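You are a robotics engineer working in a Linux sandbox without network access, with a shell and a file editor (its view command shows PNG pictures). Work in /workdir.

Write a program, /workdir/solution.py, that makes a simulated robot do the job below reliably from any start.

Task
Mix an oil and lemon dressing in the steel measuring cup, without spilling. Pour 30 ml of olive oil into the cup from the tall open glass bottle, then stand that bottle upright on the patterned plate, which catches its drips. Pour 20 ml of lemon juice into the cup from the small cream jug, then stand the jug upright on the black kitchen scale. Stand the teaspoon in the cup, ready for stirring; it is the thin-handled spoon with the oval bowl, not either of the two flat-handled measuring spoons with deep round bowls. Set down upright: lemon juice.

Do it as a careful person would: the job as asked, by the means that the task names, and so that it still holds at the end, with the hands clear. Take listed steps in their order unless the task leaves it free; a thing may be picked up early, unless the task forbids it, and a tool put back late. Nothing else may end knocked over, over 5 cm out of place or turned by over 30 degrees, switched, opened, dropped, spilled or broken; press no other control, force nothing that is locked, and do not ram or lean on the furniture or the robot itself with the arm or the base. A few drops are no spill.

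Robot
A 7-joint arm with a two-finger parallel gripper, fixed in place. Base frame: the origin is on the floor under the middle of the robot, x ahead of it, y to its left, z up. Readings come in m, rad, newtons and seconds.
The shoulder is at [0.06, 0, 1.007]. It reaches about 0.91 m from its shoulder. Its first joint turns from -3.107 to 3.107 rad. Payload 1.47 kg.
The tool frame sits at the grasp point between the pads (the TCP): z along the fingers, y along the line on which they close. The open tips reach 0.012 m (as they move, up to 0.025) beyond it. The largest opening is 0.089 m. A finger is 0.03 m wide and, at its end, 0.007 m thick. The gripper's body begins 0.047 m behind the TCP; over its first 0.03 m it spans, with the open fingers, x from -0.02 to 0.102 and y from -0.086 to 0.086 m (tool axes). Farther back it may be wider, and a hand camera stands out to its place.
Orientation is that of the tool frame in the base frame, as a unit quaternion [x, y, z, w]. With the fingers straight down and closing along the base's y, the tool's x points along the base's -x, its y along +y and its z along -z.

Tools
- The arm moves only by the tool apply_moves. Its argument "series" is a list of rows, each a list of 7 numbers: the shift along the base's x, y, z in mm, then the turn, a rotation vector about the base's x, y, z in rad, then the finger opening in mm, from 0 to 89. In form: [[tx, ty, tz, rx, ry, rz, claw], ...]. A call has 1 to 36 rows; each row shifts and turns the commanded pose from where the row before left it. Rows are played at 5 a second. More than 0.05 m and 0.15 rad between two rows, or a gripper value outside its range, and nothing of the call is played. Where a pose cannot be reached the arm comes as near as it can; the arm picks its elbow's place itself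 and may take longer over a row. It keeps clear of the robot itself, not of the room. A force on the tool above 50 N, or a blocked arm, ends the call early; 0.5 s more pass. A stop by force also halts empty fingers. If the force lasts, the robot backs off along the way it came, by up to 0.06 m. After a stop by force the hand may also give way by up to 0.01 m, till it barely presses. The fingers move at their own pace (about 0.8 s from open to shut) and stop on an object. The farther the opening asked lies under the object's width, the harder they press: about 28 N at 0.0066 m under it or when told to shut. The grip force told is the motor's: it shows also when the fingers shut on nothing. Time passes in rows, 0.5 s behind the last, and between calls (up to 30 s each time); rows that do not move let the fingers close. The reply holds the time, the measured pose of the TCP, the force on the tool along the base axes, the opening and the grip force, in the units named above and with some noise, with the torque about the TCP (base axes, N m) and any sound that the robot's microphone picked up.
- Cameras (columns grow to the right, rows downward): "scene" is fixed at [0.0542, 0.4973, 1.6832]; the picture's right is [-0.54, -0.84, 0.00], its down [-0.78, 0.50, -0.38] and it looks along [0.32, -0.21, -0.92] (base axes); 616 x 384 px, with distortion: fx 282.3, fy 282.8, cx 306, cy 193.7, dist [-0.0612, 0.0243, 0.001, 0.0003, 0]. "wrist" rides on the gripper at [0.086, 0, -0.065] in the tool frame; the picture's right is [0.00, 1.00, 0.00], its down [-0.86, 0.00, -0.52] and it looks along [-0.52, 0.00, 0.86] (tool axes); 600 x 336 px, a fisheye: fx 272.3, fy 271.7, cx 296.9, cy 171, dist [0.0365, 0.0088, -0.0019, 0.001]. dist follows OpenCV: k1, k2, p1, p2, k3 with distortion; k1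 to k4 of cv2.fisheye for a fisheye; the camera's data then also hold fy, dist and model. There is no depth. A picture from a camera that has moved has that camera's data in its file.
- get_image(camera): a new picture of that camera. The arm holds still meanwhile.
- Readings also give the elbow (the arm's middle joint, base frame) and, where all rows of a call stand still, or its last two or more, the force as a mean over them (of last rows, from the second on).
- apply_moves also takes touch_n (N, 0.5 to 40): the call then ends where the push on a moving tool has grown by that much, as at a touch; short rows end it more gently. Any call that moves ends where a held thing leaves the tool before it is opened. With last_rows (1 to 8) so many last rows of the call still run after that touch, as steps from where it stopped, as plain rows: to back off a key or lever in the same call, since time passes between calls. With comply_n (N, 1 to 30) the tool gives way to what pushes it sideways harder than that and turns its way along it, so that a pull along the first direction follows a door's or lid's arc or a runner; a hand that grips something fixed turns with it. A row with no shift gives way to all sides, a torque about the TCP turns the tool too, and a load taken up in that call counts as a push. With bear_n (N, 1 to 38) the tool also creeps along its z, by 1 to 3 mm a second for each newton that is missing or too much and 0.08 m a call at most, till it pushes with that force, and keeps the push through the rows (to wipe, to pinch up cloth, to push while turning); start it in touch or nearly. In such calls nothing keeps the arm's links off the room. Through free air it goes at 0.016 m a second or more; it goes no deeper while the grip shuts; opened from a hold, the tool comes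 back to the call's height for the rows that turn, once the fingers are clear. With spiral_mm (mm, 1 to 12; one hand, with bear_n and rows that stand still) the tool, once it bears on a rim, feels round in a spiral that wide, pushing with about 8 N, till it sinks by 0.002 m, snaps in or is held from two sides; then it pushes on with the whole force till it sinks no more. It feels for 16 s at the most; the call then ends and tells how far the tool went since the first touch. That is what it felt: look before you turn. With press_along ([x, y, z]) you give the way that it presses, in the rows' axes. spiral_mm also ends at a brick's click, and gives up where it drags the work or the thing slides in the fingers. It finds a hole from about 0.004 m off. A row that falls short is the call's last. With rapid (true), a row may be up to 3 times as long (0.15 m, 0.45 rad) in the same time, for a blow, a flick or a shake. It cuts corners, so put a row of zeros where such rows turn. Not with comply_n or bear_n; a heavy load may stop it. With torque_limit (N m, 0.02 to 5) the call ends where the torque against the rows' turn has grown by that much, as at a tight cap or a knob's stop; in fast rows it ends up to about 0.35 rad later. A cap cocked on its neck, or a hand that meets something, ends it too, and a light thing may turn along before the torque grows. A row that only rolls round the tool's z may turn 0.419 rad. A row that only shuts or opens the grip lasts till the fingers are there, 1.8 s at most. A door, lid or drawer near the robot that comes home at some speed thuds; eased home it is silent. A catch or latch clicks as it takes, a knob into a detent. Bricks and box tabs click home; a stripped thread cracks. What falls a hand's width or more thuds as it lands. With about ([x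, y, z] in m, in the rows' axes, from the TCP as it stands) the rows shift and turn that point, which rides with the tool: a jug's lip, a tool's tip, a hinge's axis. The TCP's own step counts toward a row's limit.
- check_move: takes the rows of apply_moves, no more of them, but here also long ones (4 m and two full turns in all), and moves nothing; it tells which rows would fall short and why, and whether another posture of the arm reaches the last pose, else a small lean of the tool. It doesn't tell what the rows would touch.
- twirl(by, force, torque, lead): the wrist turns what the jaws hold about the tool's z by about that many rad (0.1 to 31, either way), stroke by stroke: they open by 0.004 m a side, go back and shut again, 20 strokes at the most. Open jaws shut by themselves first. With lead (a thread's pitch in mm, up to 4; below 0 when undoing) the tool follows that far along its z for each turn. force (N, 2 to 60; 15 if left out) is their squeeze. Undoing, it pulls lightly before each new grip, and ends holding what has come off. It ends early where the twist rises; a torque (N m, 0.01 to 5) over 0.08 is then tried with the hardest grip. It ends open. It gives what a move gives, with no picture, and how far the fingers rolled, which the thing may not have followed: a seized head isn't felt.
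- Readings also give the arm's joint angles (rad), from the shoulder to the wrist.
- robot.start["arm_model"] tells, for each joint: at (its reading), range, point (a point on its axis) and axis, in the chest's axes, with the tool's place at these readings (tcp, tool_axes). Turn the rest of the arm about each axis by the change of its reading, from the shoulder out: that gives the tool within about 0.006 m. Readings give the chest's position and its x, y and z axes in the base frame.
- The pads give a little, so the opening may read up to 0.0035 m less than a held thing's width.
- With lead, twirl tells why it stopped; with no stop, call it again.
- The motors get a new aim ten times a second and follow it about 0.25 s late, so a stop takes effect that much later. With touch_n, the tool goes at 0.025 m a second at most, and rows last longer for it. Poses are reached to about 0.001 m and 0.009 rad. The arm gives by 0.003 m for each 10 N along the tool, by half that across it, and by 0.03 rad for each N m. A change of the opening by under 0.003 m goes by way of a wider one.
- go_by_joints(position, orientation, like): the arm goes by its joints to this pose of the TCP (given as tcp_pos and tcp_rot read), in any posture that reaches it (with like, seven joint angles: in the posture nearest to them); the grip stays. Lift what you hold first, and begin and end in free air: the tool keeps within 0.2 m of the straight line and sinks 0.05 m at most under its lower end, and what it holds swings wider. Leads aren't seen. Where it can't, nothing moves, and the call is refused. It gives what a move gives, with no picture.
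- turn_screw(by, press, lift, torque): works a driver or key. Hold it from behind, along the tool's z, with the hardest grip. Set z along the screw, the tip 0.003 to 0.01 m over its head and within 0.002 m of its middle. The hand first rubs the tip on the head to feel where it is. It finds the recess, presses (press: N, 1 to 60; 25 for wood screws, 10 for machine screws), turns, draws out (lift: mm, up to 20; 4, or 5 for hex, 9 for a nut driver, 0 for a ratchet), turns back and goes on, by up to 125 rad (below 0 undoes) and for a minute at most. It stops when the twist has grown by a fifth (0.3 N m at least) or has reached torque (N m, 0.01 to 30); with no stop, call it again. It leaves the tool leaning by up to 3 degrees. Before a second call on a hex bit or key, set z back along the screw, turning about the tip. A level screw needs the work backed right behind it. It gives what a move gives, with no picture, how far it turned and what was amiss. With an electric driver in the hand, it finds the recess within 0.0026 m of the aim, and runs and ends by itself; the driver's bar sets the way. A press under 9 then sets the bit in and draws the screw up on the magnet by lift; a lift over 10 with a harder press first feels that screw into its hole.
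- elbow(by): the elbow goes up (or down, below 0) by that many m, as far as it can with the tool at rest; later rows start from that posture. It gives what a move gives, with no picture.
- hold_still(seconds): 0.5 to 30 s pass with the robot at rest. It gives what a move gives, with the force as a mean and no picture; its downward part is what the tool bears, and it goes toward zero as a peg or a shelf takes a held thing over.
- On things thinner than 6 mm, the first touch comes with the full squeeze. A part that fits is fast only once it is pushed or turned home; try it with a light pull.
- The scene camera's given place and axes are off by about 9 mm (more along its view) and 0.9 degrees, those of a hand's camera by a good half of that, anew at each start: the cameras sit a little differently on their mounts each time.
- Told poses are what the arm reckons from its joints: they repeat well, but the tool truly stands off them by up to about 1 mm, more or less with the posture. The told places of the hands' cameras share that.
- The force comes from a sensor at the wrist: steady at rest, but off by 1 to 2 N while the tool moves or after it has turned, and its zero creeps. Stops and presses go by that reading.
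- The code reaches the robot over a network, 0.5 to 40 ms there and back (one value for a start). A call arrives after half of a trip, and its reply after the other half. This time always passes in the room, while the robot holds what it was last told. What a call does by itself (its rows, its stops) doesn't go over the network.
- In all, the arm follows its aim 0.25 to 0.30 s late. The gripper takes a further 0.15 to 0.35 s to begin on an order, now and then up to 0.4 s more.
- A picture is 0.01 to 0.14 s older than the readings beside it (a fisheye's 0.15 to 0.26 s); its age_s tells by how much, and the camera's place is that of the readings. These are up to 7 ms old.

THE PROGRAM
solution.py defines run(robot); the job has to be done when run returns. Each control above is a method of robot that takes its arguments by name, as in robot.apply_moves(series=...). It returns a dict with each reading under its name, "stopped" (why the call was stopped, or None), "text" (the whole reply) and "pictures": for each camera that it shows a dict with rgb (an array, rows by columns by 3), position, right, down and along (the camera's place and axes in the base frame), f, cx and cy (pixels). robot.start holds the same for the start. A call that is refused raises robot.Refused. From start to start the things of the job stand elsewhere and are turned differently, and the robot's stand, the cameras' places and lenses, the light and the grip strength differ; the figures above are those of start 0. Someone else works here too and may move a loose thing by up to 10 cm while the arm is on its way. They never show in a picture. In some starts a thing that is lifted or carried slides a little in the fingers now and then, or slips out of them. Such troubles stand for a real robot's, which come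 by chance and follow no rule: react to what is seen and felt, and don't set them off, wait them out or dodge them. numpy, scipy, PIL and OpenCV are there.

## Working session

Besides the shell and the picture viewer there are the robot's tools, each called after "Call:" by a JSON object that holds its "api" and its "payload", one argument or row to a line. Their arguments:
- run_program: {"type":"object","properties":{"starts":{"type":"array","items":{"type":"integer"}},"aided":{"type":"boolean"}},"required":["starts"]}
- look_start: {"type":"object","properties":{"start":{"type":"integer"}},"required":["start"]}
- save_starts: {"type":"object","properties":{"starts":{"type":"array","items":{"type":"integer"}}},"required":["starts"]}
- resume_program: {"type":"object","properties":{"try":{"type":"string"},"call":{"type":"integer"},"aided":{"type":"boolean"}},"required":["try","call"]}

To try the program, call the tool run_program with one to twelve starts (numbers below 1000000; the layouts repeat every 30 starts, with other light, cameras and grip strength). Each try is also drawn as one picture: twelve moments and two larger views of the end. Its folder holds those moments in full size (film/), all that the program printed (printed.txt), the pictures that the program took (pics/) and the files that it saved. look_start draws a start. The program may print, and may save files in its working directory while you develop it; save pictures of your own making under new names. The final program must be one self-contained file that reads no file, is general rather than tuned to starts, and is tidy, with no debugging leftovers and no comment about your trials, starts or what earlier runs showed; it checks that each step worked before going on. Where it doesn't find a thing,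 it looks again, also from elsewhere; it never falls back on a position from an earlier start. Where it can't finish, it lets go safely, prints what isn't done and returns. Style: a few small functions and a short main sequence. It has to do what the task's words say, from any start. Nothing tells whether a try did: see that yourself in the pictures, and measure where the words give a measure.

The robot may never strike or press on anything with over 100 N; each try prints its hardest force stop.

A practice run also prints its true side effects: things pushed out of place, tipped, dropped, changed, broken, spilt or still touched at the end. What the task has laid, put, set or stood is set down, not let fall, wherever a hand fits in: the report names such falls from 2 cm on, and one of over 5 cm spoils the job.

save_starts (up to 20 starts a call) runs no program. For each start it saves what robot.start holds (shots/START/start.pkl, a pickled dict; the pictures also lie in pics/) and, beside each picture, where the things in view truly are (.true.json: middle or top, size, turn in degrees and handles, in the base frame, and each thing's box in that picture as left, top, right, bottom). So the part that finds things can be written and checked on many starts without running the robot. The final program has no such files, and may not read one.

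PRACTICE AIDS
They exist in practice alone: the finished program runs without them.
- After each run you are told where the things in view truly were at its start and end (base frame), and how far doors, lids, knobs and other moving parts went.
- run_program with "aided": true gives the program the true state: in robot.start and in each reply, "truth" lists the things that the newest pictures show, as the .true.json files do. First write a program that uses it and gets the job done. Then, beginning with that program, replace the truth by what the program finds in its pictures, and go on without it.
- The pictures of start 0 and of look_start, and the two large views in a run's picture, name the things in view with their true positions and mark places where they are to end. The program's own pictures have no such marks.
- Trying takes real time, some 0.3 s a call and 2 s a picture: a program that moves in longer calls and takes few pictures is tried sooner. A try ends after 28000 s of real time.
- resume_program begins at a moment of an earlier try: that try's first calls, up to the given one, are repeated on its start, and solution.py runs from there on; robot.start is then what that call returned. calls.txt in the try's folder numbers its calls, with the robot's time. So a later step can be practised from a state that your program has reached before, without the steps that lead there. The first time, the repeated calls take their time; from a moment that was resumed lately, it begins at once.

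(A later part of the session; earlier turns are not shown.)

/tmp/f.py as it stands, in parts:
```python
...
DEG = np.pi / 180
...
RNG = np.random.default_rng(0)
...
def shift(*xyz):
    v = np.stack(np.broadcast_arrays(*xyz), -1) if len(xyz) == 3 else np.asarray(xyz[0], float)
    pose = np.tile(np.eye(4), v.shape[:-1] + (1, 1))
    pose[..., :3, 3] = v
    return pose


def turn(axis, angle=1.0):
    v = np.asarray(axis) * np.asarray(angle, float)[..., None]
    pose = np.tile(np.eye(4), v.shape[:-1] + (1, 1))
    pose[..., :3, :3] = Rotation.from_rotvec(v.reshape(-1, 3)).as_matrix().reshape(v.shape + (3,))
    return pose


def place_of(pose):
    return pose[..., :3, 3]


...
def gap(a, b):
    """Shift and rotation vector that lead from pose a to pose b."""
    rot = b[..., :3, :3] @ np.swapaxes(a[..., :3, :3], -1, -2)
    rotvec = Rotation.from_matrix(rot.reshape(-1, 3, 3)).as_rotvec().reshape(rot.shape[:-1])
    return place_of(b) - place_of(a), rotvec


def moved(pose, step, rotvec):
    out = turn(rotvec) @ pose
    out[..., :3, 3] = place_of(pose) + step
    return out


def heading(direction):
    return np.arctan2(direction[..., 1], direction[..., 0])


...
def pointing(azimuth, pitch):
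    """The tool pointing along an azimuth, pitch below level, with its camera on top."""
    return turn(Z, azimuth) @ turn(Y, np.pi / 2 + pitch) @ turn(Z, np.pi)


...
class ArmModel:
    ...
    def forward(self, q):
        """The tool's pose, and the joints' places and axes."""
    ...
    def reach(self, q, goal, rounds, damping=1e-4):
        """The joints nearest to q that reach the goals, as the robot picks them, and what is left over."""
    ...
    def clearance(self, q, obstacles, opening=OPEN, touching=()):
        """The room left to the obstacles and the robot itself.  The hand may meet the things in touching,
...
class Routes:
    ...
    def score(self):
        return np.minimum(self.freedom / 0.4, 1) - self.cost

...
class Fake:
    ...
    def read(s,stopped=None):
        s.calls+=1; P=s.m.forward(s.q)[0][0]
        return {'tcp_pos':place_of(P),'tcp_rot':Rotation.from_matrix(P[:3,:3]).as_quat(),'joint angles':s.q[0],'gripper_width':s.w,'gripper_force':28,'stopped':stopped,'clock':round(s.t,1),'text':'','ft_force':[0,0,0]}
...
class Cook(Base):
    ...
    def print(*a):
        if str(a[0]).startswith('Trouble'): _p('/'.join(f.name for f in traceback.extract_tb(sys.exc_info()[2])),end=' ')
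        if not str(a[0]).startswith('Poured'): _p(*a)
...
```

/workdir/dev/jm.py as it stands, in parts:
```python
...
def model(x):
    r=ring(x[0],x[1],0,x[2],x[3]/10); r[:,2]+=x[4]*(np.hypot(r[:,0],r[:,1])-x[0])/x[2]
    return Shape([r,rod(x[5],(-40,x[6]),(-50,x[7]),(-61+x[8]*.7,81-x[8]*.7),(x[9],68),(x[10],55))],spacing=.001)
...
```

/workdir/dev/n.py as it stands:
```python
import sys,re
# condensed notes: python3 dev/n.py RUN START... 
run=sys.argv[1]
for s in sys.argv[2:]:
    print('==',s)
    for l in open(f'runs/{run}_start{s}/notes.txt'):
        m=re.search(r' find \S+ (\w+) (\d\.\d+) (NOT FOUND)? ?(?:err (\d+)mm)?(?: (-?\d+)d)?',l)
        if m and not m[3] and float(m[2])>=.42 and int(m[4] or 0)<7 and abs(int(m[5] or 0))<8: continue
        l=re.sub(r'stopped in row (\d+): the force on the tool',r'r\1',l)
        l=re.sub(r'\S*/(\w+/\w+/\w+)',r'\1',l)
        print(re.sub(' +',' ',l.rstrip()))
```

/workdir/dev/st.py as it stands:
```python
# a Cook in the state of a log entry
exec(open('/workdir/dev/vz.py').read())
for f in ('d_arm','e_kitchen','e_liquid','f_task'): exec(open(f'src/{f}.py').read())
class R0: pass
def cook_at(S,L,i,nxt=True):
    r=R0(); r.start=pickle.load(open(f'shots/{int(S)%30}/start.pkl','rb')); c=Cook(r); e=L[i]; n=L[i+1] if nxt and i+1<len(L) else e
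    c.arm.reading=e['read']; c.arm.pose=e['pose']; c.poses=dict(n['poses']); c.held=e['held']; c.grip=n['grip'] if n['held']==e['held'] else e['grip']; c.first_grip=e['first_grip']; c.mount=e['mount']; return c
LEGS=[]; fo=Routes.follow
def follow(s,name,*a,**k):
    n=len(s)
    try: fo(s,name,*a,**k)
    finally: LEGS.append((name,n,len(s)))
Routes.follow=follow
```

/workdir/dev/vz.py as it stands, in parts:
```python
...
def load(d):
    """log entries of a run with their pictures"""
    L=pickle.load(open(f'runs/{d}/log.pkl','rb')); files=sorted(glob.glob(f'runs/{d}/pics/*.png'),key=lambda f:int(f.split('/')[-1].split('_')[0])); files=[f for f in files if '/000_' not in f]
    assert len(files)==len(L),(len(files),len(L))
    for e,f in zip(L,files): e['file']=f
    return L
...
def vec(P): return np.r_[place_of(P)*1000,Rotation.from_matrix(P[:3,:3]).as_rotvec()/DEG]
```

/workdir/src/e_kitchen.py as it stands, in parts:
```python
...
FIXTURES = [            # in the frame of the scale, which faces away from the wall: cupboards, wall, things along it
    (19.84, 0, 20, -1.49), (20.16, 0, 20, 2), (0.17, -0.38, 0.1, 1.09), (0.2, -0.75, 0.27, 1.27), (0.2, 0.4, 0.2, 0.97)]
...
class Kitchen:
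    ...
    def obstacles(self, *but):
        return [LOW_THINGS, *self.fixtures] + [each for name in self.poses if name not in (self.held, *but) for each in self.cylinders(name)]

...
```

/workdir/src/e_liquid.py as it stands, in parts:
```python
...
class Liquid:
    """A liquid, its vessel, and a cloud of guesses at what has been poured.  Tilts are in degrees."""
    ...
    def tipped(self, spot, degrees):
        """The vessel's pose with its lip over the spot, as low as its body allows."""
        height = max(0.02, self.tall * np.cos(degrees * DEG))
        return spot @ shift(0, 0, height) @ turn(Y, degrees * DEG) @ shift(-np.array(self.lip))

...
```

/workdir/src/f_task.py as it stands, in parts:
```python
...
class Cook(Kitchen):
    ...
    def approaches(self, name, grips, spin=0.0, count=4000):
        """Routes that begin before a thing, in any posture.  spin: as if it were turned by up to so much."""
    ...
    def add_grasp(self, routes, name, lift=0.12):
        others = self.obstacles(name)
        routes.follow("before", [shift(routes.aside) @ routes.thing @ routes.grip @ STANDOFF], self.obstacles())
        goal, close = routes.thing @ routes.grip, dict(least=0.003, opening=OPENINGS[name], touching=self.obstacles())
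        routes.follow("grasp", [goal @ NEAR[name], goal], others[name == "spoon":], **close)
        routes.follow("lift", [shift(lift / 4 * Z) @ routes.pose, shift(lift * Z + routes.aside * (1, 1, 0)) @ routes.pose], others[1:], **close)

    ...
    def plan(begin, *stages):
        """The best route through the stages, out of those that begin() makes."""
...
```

View /workdir/v/s.png

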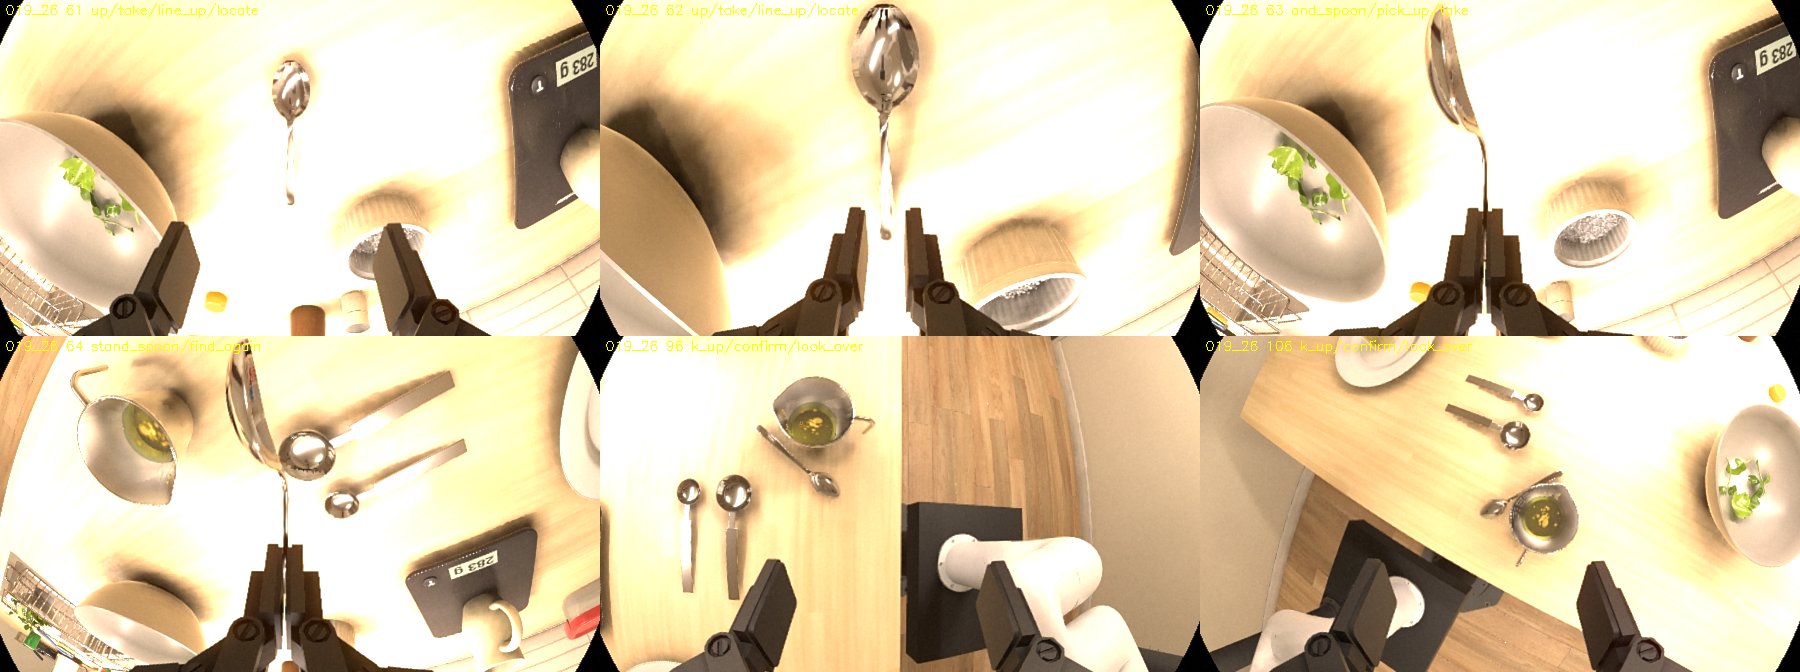

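```bash
cd /workdir && for r in 016 019 020; do grep -h " find " runs/${r}_start*/notes.txt | grep -v identify | grep " cup " | awk '{print $4, $6}' ; done | sed 's/^.*\/\([a-z_<>]*\) /\1 /' | sort | awk '{a[$1]=a[$1]" "$2} END{for(k in a) print k":"a[k]}'; grep -n " cup \|TRUTH" runs/020_start32/notes.txt | head -20
```

```text
spoon_in_cup: 0.47 0.51 0.55 0.57 0.57 0.58 0.61 0.61 0.62 0.65 0.65 0.66 0.67 0.68 0.69 0.69 0.69 0.70 0.71 0.74
find_again: 0.29 0.35 0.35 0.37 0.37 0.39 0.40 0.40 0.42 0.42 0.43 0.44 0.44 0.45 0.45 0.45 0.46 0.46 0.47 0.47 0.48 0.48 0.48 0.48 0.50 0.50 0.50 0.51 0.51 0.51 0.52 0.52 0.52 0.52 0.52 0.52 0.53 0.53 0.53 0.53 0.54 0.54 0.54 0.54 0.54 0.54 0.55 0.55 0.55 0.55 0.56 0.56 0.56 0.56 0.56 0.56 0.56 0.57 0.57 0.58 0.58 0.58 0.59 0.59 0.59 0.59 0.60 0.60 0.60 0.61 0.61 0.61 0.62 0.62 0.63 0.63 0.64 0.64 0.64 0.64 0.65 0.66 0.66 0.67 0.67 0.67 0.68 0.69 0.71
confirm: 0.36 0.56 0.61 0.63 0.64 0.65 0.65 0.68 0.70 0.72 0.74 0.74 0.75 0.76 0.76 0.76 0.76 0.76 0.78
5:  8    19 find survey/identify cup 0.61  err 1mm -0d
9:  9    60 find move_cup/confirm cup 0.76  err 1mm 1d
11: 10    95 TRUTH moved cup [ 38. -66.   0.]
12: 11    95 find move_cup/confirm cup 0.36  err 467mm -128d
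17: 17   142 find pour/find_again cup 0.35  err 456mm -34d
38: 45   339 find pour/find_again cup 0.35  err 416mm 61d
47: 57   388 find survey/identify cup 0.25 NOT FOUND err 416mm 61d
54: 63   453 find pour/find_again cup 0.37  err 394mm -39d
```

```bash
cd /workdir && cat > /tmp/t1.py <<'EOF'
exec(open('/workdir/dev/st.py').read())
L=load('019_start26'); c=cook_at(26,L,106); T=L[106]['true']
print(vec(inv(T['spoon'])@T['cup']), vec(T['spoon']), vec(c.poses['spoon']))
c.poses['spoon']=T['spoon']
c.fixtures=[(*place_of(c.poses["scale"] @ shift(x, y, 0))[:2], *size) for x, y, *size in FIXTURES]
def mk(x0):
    def g(count):
        (along, across), flip = RNG.normal(0, 0.25, (2, count)).clip(-0.5, 0.5), RNG.integers(2, size=count)
        tips = shift(x0 + 0.02 * along, 0, 0.0005 + 0.015 * (np.abs(np.sin(along)) + np.abs(np.sin(across))))
        hand = turn(X, across) @ turn(Y, -along) @ pointing(np.pi * flip, np.pi / 2) @ shift(0, 0, -0.025)
        g.p=along,across
        return tips @ hand, 2.5 * np.abs(along) + 10 * np.abs(across) + 0.5 * flip
    return g
for x0 in (-.11,-.074,-.05,-.03,0,.015):
    del LEGS[:]
    try:
        r=c.plan(lambda:c.approaches('spoon',mk(x0)),lambda r:c.add_grasp(r,'spoon')); print(x0,r.score(),vec(r.grip[0]),LEGS[-3:])
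    except NoWay: print(x0,'no',LEGS[-2:])
EOF
python3 /tmp/t1.py
```

```text
[ -59.8781   47.0467    3.       -0.       -0.     -147.    ] [ 367.9264 -118.6404  897.        0.        0.      145.    ] [ 369.21   -119.8215  900.        0.        0.      146.3499]
-0.11 [-4.8089] [-108.4702   -8.5744   32.8984 -156.6469   -5.0293   26.7224] [('before', 2331, 2054), ('grasp', 2054, 46), ('lift', 46, 14)]
-0.074 no [('before', 2407, 2019), ('grasp', 2019, 0)]
-0.05 no [('before', 2443, 2005), ('grasp', 2005, 0)]
-0.03 no [('before', 2428, 1904), ('grasp', 1904, 0)]
0 [-0.038] [  0.0997   0.0682  25.835  179.8348  -0.0024  -1.7934] [('before', 2427, 1781), ('grasp', 1781, 957), ('lift', 957, 943)]
0.015 [0.4358] [ 15.1355   0.0268  25.9137 179.922   -0.0013  -2.4403] [('before', 2454, 1796), ('grasp', 1796, 1343), ('lift', 1343, 1329)]
```

```bash
cd /workdir && python3 dev/n.py 020 27 | tail -22; ls runs/020_start27/film; for r in 016 019; do grep -h " find " runs/${r}_start*/notes.txt | grep -v identify | grep " spoon " | awk '{print $4, $6}' ; done | sed 's/^.*\/\([a-z_<>]*\) /\1 /' | sort | awk '{a[$1]=a[$1]" "$2} END{for(k in a) print k":"a[k]}'; grep -v "go_by\|get_image" runs/020_start27/calls.txt | tail -12
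```

```text
 51 371 hold jug 0.76 firm dz 9 [ 2.2 -3.6 0.5] w 70.8
 51 371 again h 12.30
 53 386 pour 72.78 0.60s h 15.40 tint 0.13 -> 9.6+-1.6 onset 69.50+-0.60 tau 0.5
 54 392 hold jug 0.67 firm dz 8 [-1.4 -4.3 0.8] w 70.4
 55 397 again h 15.30
 57 414 pour 72.72 3.00s h 10.70 tint 0.34 -> 9.9+-2.3 onset 70.15+-1.04 tau 0.5
 59 425 again h 10.80
 61 439 pour 73.19 0.60s h 17.10 tint 0.14 -> 14.1+-1.7 onset 68.85+-0.58 tau 0.5
 62 444 hold jug 0.67 firm dz 8 [ 6.3 -5. -0.3] w 70.0
 63 450 again h 17.10
 65 464 hold jug 0.71 firm dz 11 [12.9 -5.5 4.8] w 69.5
 65 464 pour 73.80 0.60s h 17.60 tint 0.16 -> 16.0+-1.6 onset 68.98+-0.72 tau 0.5
 67 475 again h 11.10
 67 481 stop tip/go/glide stopped in row 5: the arm was blocked (f [-1.3 -5. 9.3]
 67 481 TROUBLE dose/tip/go the arm stopped: stopped in row 5: the arm was blocked (forearm on something outside); the commanded pose is now the measured one
 67 482 stop pour/go/glide stopped in row 1: the arm was blocked (f [-0.3 -3.8 7.1]
 67 482 TROUBLE pour/go the arm stopped: stopped in row 1: the arm was blocked (forearm on something outside); the commanded pose is now the measured one
 67 482 TROUBLE let_go/put/plan
 67 482 TROUBLE let_go/put/plan
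 67 482 TROUBLE let_go/put/plan
 67 482 TROUBLE let_go/put/plan
 67 482 TROUBLE let_go/put/plan
00_0s.png
01_52s.png
02_70s.png
03_94s.png
04_121s.png
05_148s.png
06_186s.png
07_218s.png
08_277s.png
09_346s.png
10_410s.png
11_482s.png
locate: 0.26 0.39 0.40 0.48 0.48 0.51 0.51 0.52 0.52 0.52 0.52 0.52 0.52 0.53 0.53 0.55 0.55 0.55 0.56 0.60 0.60 0.60 0.61 0.61 0.61 0.62 0.63 0.64 0.64 0.64 0.64 0.64 0.66 0.66 0.66 0.66 0.67 0.67 0.67 0.67 0.68 0.68 0.69 0.69 0.69 0.70 0.70 0.70 0.71 0.71 0.71 0.71 0.72 0.72 0.73 0.74 0.74 0.74 0.74 0.74 0.74 0.74 0.75 0.75 0.76 0.78 0.79
confirm: 0.24 0.25 0.35 0.38 0.41 0.44 0.46 0.47 0.49 0.50 0.50 0.51 0.51 0.52 0.59 0.60 0.60 0.60 0.61 0.62 0.63 0.65 0.65 0.68 0.68 0.68 0.69 0.69 0.69 0.69 0.71 0.72 0.73 0.73 0.74 0.74
229 456.7 s apply_moves
230 458.6 s apply_moves
231 460.6 s apply_moves
232 462.3 s apply_moves
233 464.3 s apply_moves
235 467.6 s apply_moves
236 470.0 s apply_moves
238 473.5 s apply_moves
239 475.4 s apply_moves
241 479.1 s apply_moves
242 480.9 s apply_moves
243 481.8 s apply_moves
```

View /workdir/runs/020_start27/film.png

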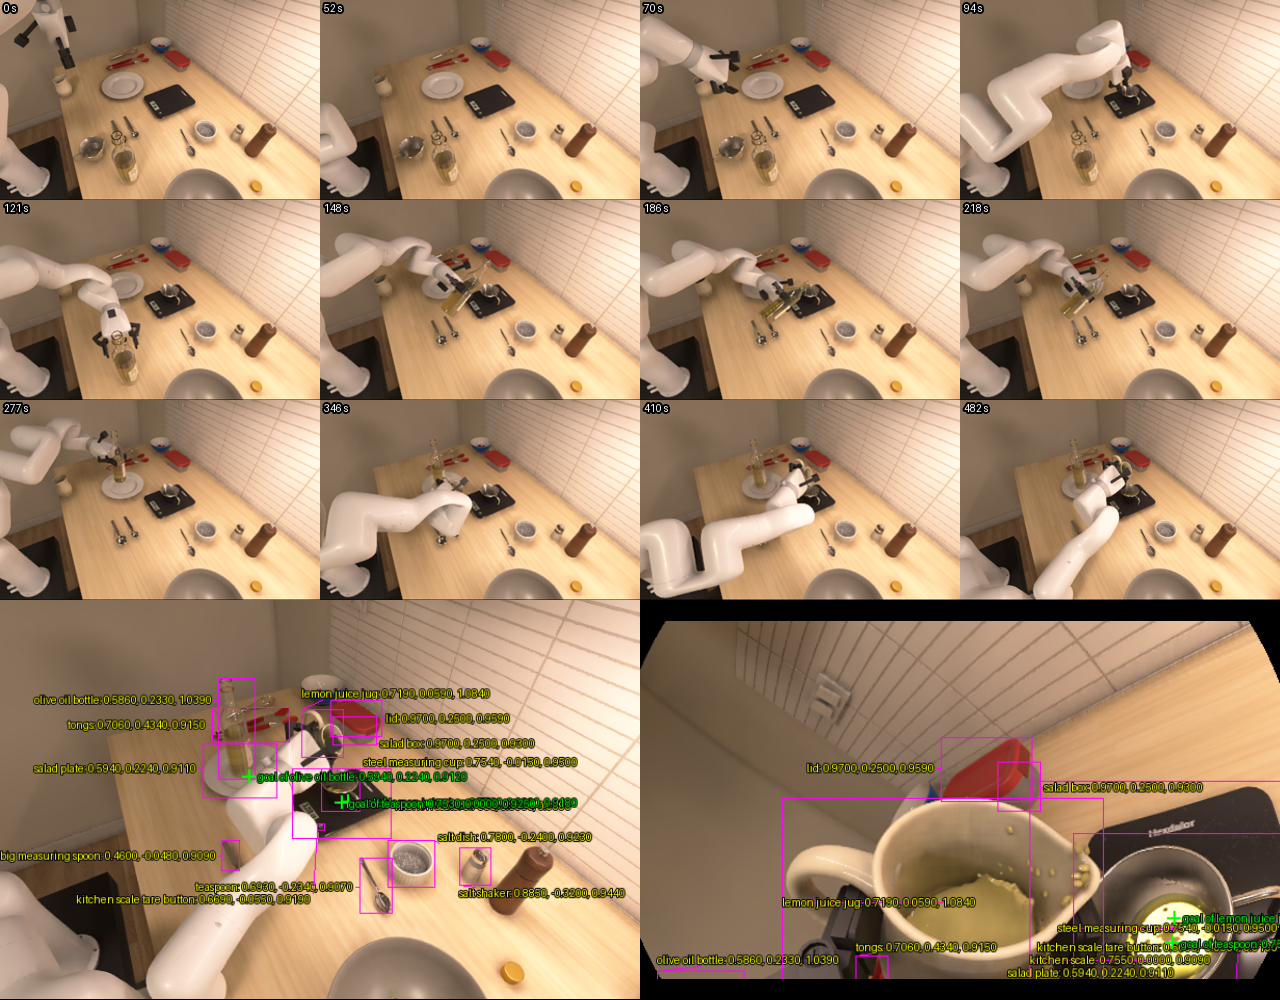

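```bash
cd /workdir && cat > /tmp/t1.py <<'EOF'
exec(open('/workdir/dev/st.py').read())
import os
for d in sorted(glob.glob('runs/01[69]_start*')+glob.glob('runs/020_start*')):
    if not os.path.exists(d+'/log.pkl'): continue
    L=pickle.load(open(d+'/log.pkl','rb')); S=int(d.split('start')[1])
    for name in('bottle','jug'):
        E=[(i,e) for i,e in enumerate(L) if e['held']==name and 'read_cup' in e['tag']]
        if len(E)<3: continue
        q=np.array([e['read']['joint angles'] for i,e in E]); z=[e['read']['elbow'][2] for i,e in E]
        dq=np.abs(q-q[0]).max(1)
        if dq.max()>.25: print(d[5:],name,len(E),'dq',dq.round(2)[-6:],'elbow z',np.round(z,2)[[0,-1]])
L=load('020_start27')
for i in range(44,68):
    e=L[i]; c=cook_at(27,L,i); q=np.array([e['read']['joint angles']]); print(i,e['tag'][-20:],q[0].round(2),np.round(e['read']['elbow'],3),'clear %.3f'%c.arm.model.clearance(q,c.obstacles(),.07)[0])
print(c.poses['bowl'][:3,3])
EOF
python3 /tmp/t1.py
```

```text
016_start9 bottle 6 dq [0.   0.01 0.01 0.55 0.54 0.54] elbow z [1.11 1.23]
020_start25 jug 19 dq [0.47 0.56 0.64 0.73 0.75 0.78] elbow z [1.3 1.3]
020_start26 jug 19 dq [0.29 0.37 0.52 0.63 0.5  0.59] elbow z [1.3 1.3]
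020_start32 jug 19 dq [0.32 0.42 0.36 0.46 0.39 0.51] elbow z [1.23 1.24]
020_start4 jug 25 dq [0.61 0.65 0.66 0.72 0.58 0.64] elbow z [1.15 1.12]
44 pour/pick_up/take [ 1.16 -0.13  0.35  2.23 -1.1   1.66  2.17] [0.048 0.018 1.304] clear 0.076
45 pour/find_again [ 1.07 -0.71 -0.12  2.59 -1.26  1.24  1.85] [-0.006 -0.136  1.263] clear 0.103
46 /dose/level/read_cup [ 1.7  -1.09 -1.81  2.06 -1.89 -0.31  1.22] [ 0.146 -0.256  1.131] clear 0.044
47 pour/dose/weigh [ 2.1  -0.51 -2.32  1.88 -2.15 -0.75  1.98] [ 0.182 -0.13   1.245] clear 0.031
48 pour/dose/tip [ 2.19 -0.89 -2.2   1.6  -1.82 -0.53  1.91] [ 0.238 -0.177  1.168] clear 0.025
49 /dose/level/read_cup [ 1.7  -1.09 -1.82  2.07 -1.84 -0.31  1.18] [ 0.145 -0.256  1.132] clear 0.045
50 pour/dose/weigh [ 2.1  -0.51 -2.32  1.88 -2.14 -0.75  1.98] [ 0.182 -0.131  1.245] clear 0.031
51 pour/dose/read_cup [ 1.71 -1.04 -1.84  2.09 -1.76 -0.35  1.12] [ 0.146 -0.251  1.142] clear 0.045
52 pour/dose/tip [ 2.06 -1.   -2.02  1.75 -1.6  -0.41  1.58] [ 0.224 -0.207  1.145] clear 0.023
53 /dose/level/read_cup [ 1.71 -1.05 -1.84  2.08 -1.79 -0.34  1.14] [ 0.147 -0.251  1.141] clear 0.045
54 pour/dose/weigh [ 2.11 -0.51 -2.33  1.88 -2.14 -0.75  1.98] [ 0.182 -0.13   1.246] clear 0.031
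55 pour/dose/read_cup [ 1.72 -1.02 -1.86  2.09 -1.74 -0.36  1.11] [ 0.147 -0.247  1.148] clear 0.045
56 pour/dose/tip [ 2.21 -0.9  -2.22  1.58 -1.8  -0.57  1.91] [ 0.241 -0.176  1.165] clear 0.023
57 /dose/level/read_cup [ 1.72 -1.   -1.87  2.1  -1.69 -0.39  1.07] [ 0.147 -0.244  1.153] clear 0.045
58 pour/dose/weigh [ 2.12 -0.5  -2.33  1.88 -2.15 -0.75  1.98] [ 0.182 -0.129  1.246] clear 0.031
59 pour/dose/read_cup [ 1.72 -0.99 -1.87  2.1  -1.69 -0.38  1.08] [ 0.148 -0.243  1.154] clear 0.047
60 pour/dose/tip [ 2.21 -0.9  -2.23  1.58 -1.8  -0.58  1.92] [ 0.242 -0.176  1.164] clear 0.023
61 /dose/level/read_cup [ 1.74 -0.95 -1.9   2.1  -1.66 -0.43  1.07] [ 0.151 -0.237  1.163] clear 0.045
62 pour/dose/weigh [ 2.11 -0.5  -2.33  1.88 -2.14 -0.75  1.98] [ 0.182 -0.129  1.246] clear 0.031
63 pour/dose/read_cup [ 1.73 -0.97 -1.89  2.1  -1.66 -0.41  1.06] [ 0.149 -0.239  1.16 ] clear 0.045
64 pour/dose/tip [ 2.08 -0.88 -2.09  1.92 -1.12 -0.51  1.19] [ 0.219 -0.188  1.175] clear 0.025
65 /dose/level/read_cup [ 1.7  -1.11 -1.79  2.03 -2.02 -0.29  1.35] [ 0.146 -0.258  1.127] clear 0.047
66 pour/dose/weigh [ 2.09 -0.51 -2.3   1.88 -2.16 -0.74  1.98] [ 0.18  -0.132  1.245] clear 0.032
67 pour/dose/read_cup [ 1.7  -1.12 -1.78  2.02 -2.05 -0.28  1.37] [ 0.146 -0.259  1.125] clear 0.047
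[ 0.5687 -0.4704  0.9   ]
```

```bash
cd /workdir && cat > /tmp/t1.py <<'EOF'
exec(open('/workdir/dev/st.py').read())
L=load('020_start27'); c=cook_at(27,L,67); m=c.arm.model
q=np.array([L[67]['read']['joint angles']])
juice = Liquid("jug", amount=20, before=30, lip=(0.033, 0, 0.1), tall=0.085, poised=45, onset=66.8, doubt=0.9, steepest=82,
                   drain=3.25, slowness=0.9, most=10, absorbs=2, faint=0.7, jump=-0.0009, sticks=3.5)
held=L[64]['pose']@inv(L[64]['grip']); lip=held@shift(juice.lip); print(vec(held),np.arccos(held[2,2])/DEG)
tilt=np.arccos(held[2,2])/DEG
spot=shift(*place_of(lip)[:2],place_of(lip)[2]-max(.02,.085*np.cos(tilt*DEG)))@turn(Z,heading(held[:3,2]))
for g,name in((L[64]['grip'],'old'),(L[67]['grip'],'new')):
  q=np.array([L[67]['read']['joint angles']]); P=m.forward(q)[0][0]
  for goal in [shift(0,0,.02)@juice.tipped(spot,45)@L[46]['first_grip'],juice.tipped(spot,65)@g,juice.tipped(spot,75)@g]:
    st,rv=gap(P,goal)
    for k in range(10):
        P=moved(P,st/10,rv/10); q,e=m.reach(q,P[None],2)
        if k%3==0: print(name,q[0].round(2),m.forward(q)[1][0,3].round(2),'%.3f'%m.clearance(q,c.obstacles(),.07)[0],e.round(4))
EOF
python3 /tmp/t1.py
```

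```text
[ 711.9174   94.0465 1029.3197   38.5886   56.7684  -60.572 ] 65.00000000000001
old [ 1.73 -1.1  -1.79  2.   -2.02 -0.28  1.39] [ 0.15 -0.26  1.13] 0.041 [0.]
old [ 1.83 -1.04 -1.83  1.91 -1.95 -0.29  1.47] [ 0.17 -0.24  1.14] 0.034 [0.]
old [ 1.95 -0.94 -1.92  1.8  -1.89 -0.33  1.58] [ 0.2  -0.21  1.16] 0.042 [0.]
old [ 2.11 -0.84 -2.08  1.65 -1.86 -0.4   1.76] [ 0.22 -0.18  1.18] 0.053 [0.]
old [ 2.08 -0.88 -2.03  1.68 -1.83 -0.36  1.71] [ 0.22 -0.19  1.18] 0.051 [0.]
old [ 1.98 -1.09 -1.84  1.76 -1.81 -0.2   1.57] [ 0.21 -0.22  1.13] 0.041 [0.0001]
old [ 1.94 -1.31 -1.69  1.79 -1.96 -0.04  1.6 ] [ 0.21 -0.25  1.08] 0.032 [0.]
old [ 1.92 -1.45 -1.61  1.8  -2.09  0.05  1.68] [ 0.21 -0.26  1.04] 0.009 [0.]
old [ 1.92 -1.46 -1.61  1.8  -2.08  0.05  1.68] [ 0.21 -0.26  1.04] 0.007 [0.]
old [ 1.92 -1.48 -1.61  1.8  -2.07  0.04  1.7 ] [ 0.21 -0.26  1.03] 0.001 [0.]
old [ 1.93 -1.51 -1.61  1.8  -2.06  0.04  1.72] [ 0.21 -0.26  1.02] -0.006 [0.]
old [ 1.93 -1.53 -1.61  1.8  -2.05  0.04  1.74] [ 0.21 -0.26  1.02] -0.013 [0.]
new [ 1.73 -1.1  -1.79  2.   -2.02 -0.28  1.39] [ 0.15 -0.26  1.13] 0.041 [0.]
new [ 1.83 -1.04 -1.83  1.91 -1.95 -0.29  1.47] [ 0.17 -0.24  1.14] 0.034 [0.]
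new [ 1.95 -0.94 -1.92  1.8  -1.89 -0.33  1.58] [ 0.2  -0.21  1.16] 0.042 [0.]
new [ 2.11 -0.84 -2.08  1.65 -1.86 -0.4   1.76] [ 0.22 -0.18  1.18] 0.053 [0.]
new [ 2.05 -0.93 -1.97  1.71 -1.82 -0.32  1.64] [ 0.22 -0.2   1.17] 0.051 [0.0001]
new [ 1.93 -1.35 -1.65  1.79 -2.01 -0.    1.53] [ 0.21 -0.25  1.07] 0.037 [0.0001]
new [ 1.92 -1.59 -1.53  1.81 -2.24  0.11  1.62] [ 0.21 -0.26  1.  ] -0.025 [0.]
new [ 1.93 -1.78 -1.46  1.83 -2.41  0.18  1.68] [ 0.21 -0.25  0.95] -0.076 [0.]
new [ 1.93 -1.79 -1.45  1.83 -2.41  0.18  1.69] [ 0.21 -0.25  0.95] -0.079 [0.]
new [ 1.93 -1.81 -1.45  1.83 -2.41  0.18  1.71] [ 0.21 -0.25  0.94] -0.086 [0.]
new [ 1.93 -1.84 -1.44  1.84 -2.4   0.19  1.73] [ 0.21 -0.25  0.94] -0.093 [0.]
new [ 1.94 -1.87 -1.43  1.84 -2.4   0.2   1.76] [ 0.21 -0.25  0.93] -0.101 [0.]
```

```bash
cd /workdir && cat > /tmp/t1.py <<'EOF'
import pickle,glob,os
for d in sorted(glob.glob('runs/01[569]_start*')):
    if not os.path.exists(d+'/log.pkl'): continue
    L=pickle.load(open(d+'/log.pkl','rb')); N=open(d+'/notes.txt').read() if os.path.exists(d+'/notes.txt') else ''
    w=[round(1000*e['read']['gripper_width'],1) for e in L if e['held']=='spoon']
    slides=sum(1 for l in N.split('\n') if ' hold bottle' in l)
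    print(d[5:],w,'bottle slides',slides,'LEFT' if 'left the tool' in N else '', 'SLIP' if 'slipped' in N else '', round(max([e['read']['gripper_force'] for e in L if e['held']=='spoon']or[0])))
EOF
python3 /tmp/t1.py
```

```text
015_start1 [8.5, 8.5, 8.5] bottle slides 0   28
015_start10 [8.0, 8.0, 8.0] bottle slides 1   28
015_start13 [8.4, 8.4, 8.4] bottle slides 0   28
015_start15 [8.4, 8.4, 8.4] bottle slides 1   28
015_start2 [8.3, 8.3, 8.3] bottle slides 1   28
015_start22 [] bottle slides 11   0
015_start27 [8.4, 8.4, 8.4] bottle slides 15   28
015_start3 [] bottle slides 8   0
015_start4 [8.4, 8.4, 8.4] bottle slides 1   28
015_start5 [7.5, 7.5, 7.5] bottle slides 1   24
015_start7 [] bottle slides 7   0
015_start9 [] bottle slides 8   0
016_start0 [8.4, 8.4, 8.4] bottle slides 5   28
016_start11 [2.8, 8.4, 8.4, 8.4] bottle slides 0  SLIP 28
016_start12 [8.4, 8.4, 8.4] bottle slides 2 LEFT  27
016_start14 [2.9, 2.9, 2.9] bottle slides 0   25
016_start16 [8.1, 8.1, 8.1] bottle slides 3   23
016_start17 [8.4, 2.9, 2.9, 2.9] bottle slides 4 LEFT  28
016_start22 [2.7, 2.7, 8.3, 8.3, 8.3] bottle slides 0  SLIP 28
016_start3 [] bottle slides 3   0
016_start6 [8.3, 8.3, 8.3] bottle slides 1   28
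016_start7 [] bottle slides 3   0
016_start8 [] bottle slides 0   0
016_start9 [8.3, 8.3, 8.3] bottle slides 4   28
019_start18 [2.9, 2.9, 2.9] bottle slides 3   25
019_start19 [8.3, 8.3, 8.3] bottle slides 4   28
019_start20 [2.7, 2.7, 2.7] bottle slides 2   19
019_start21 [8.5, 8.5, 8.5] bottle slides 0   28
019_start23 [2.7, 2.7, 2.7] bottle slides 0   25
019_start24 [2.7, 2.7, 2.7] bottle slides 0   25
019_start25 [8.5, 8.5, 8.5] bottle slides 3   28
019_start26 [2.9, 2.9] bottle slides 2 LEFT  25
019_start3 [8.5, 8.5, 8.5] bottle slides 4   28
019_start7 [8.4, 8.4, 8.4] bottle slides 3   28
019_start8 [2.9, 2.9, 2.9] bottle slides 0   25
019_start9 [8.3, 8.3, 8.3] bottle slides 3   28
```

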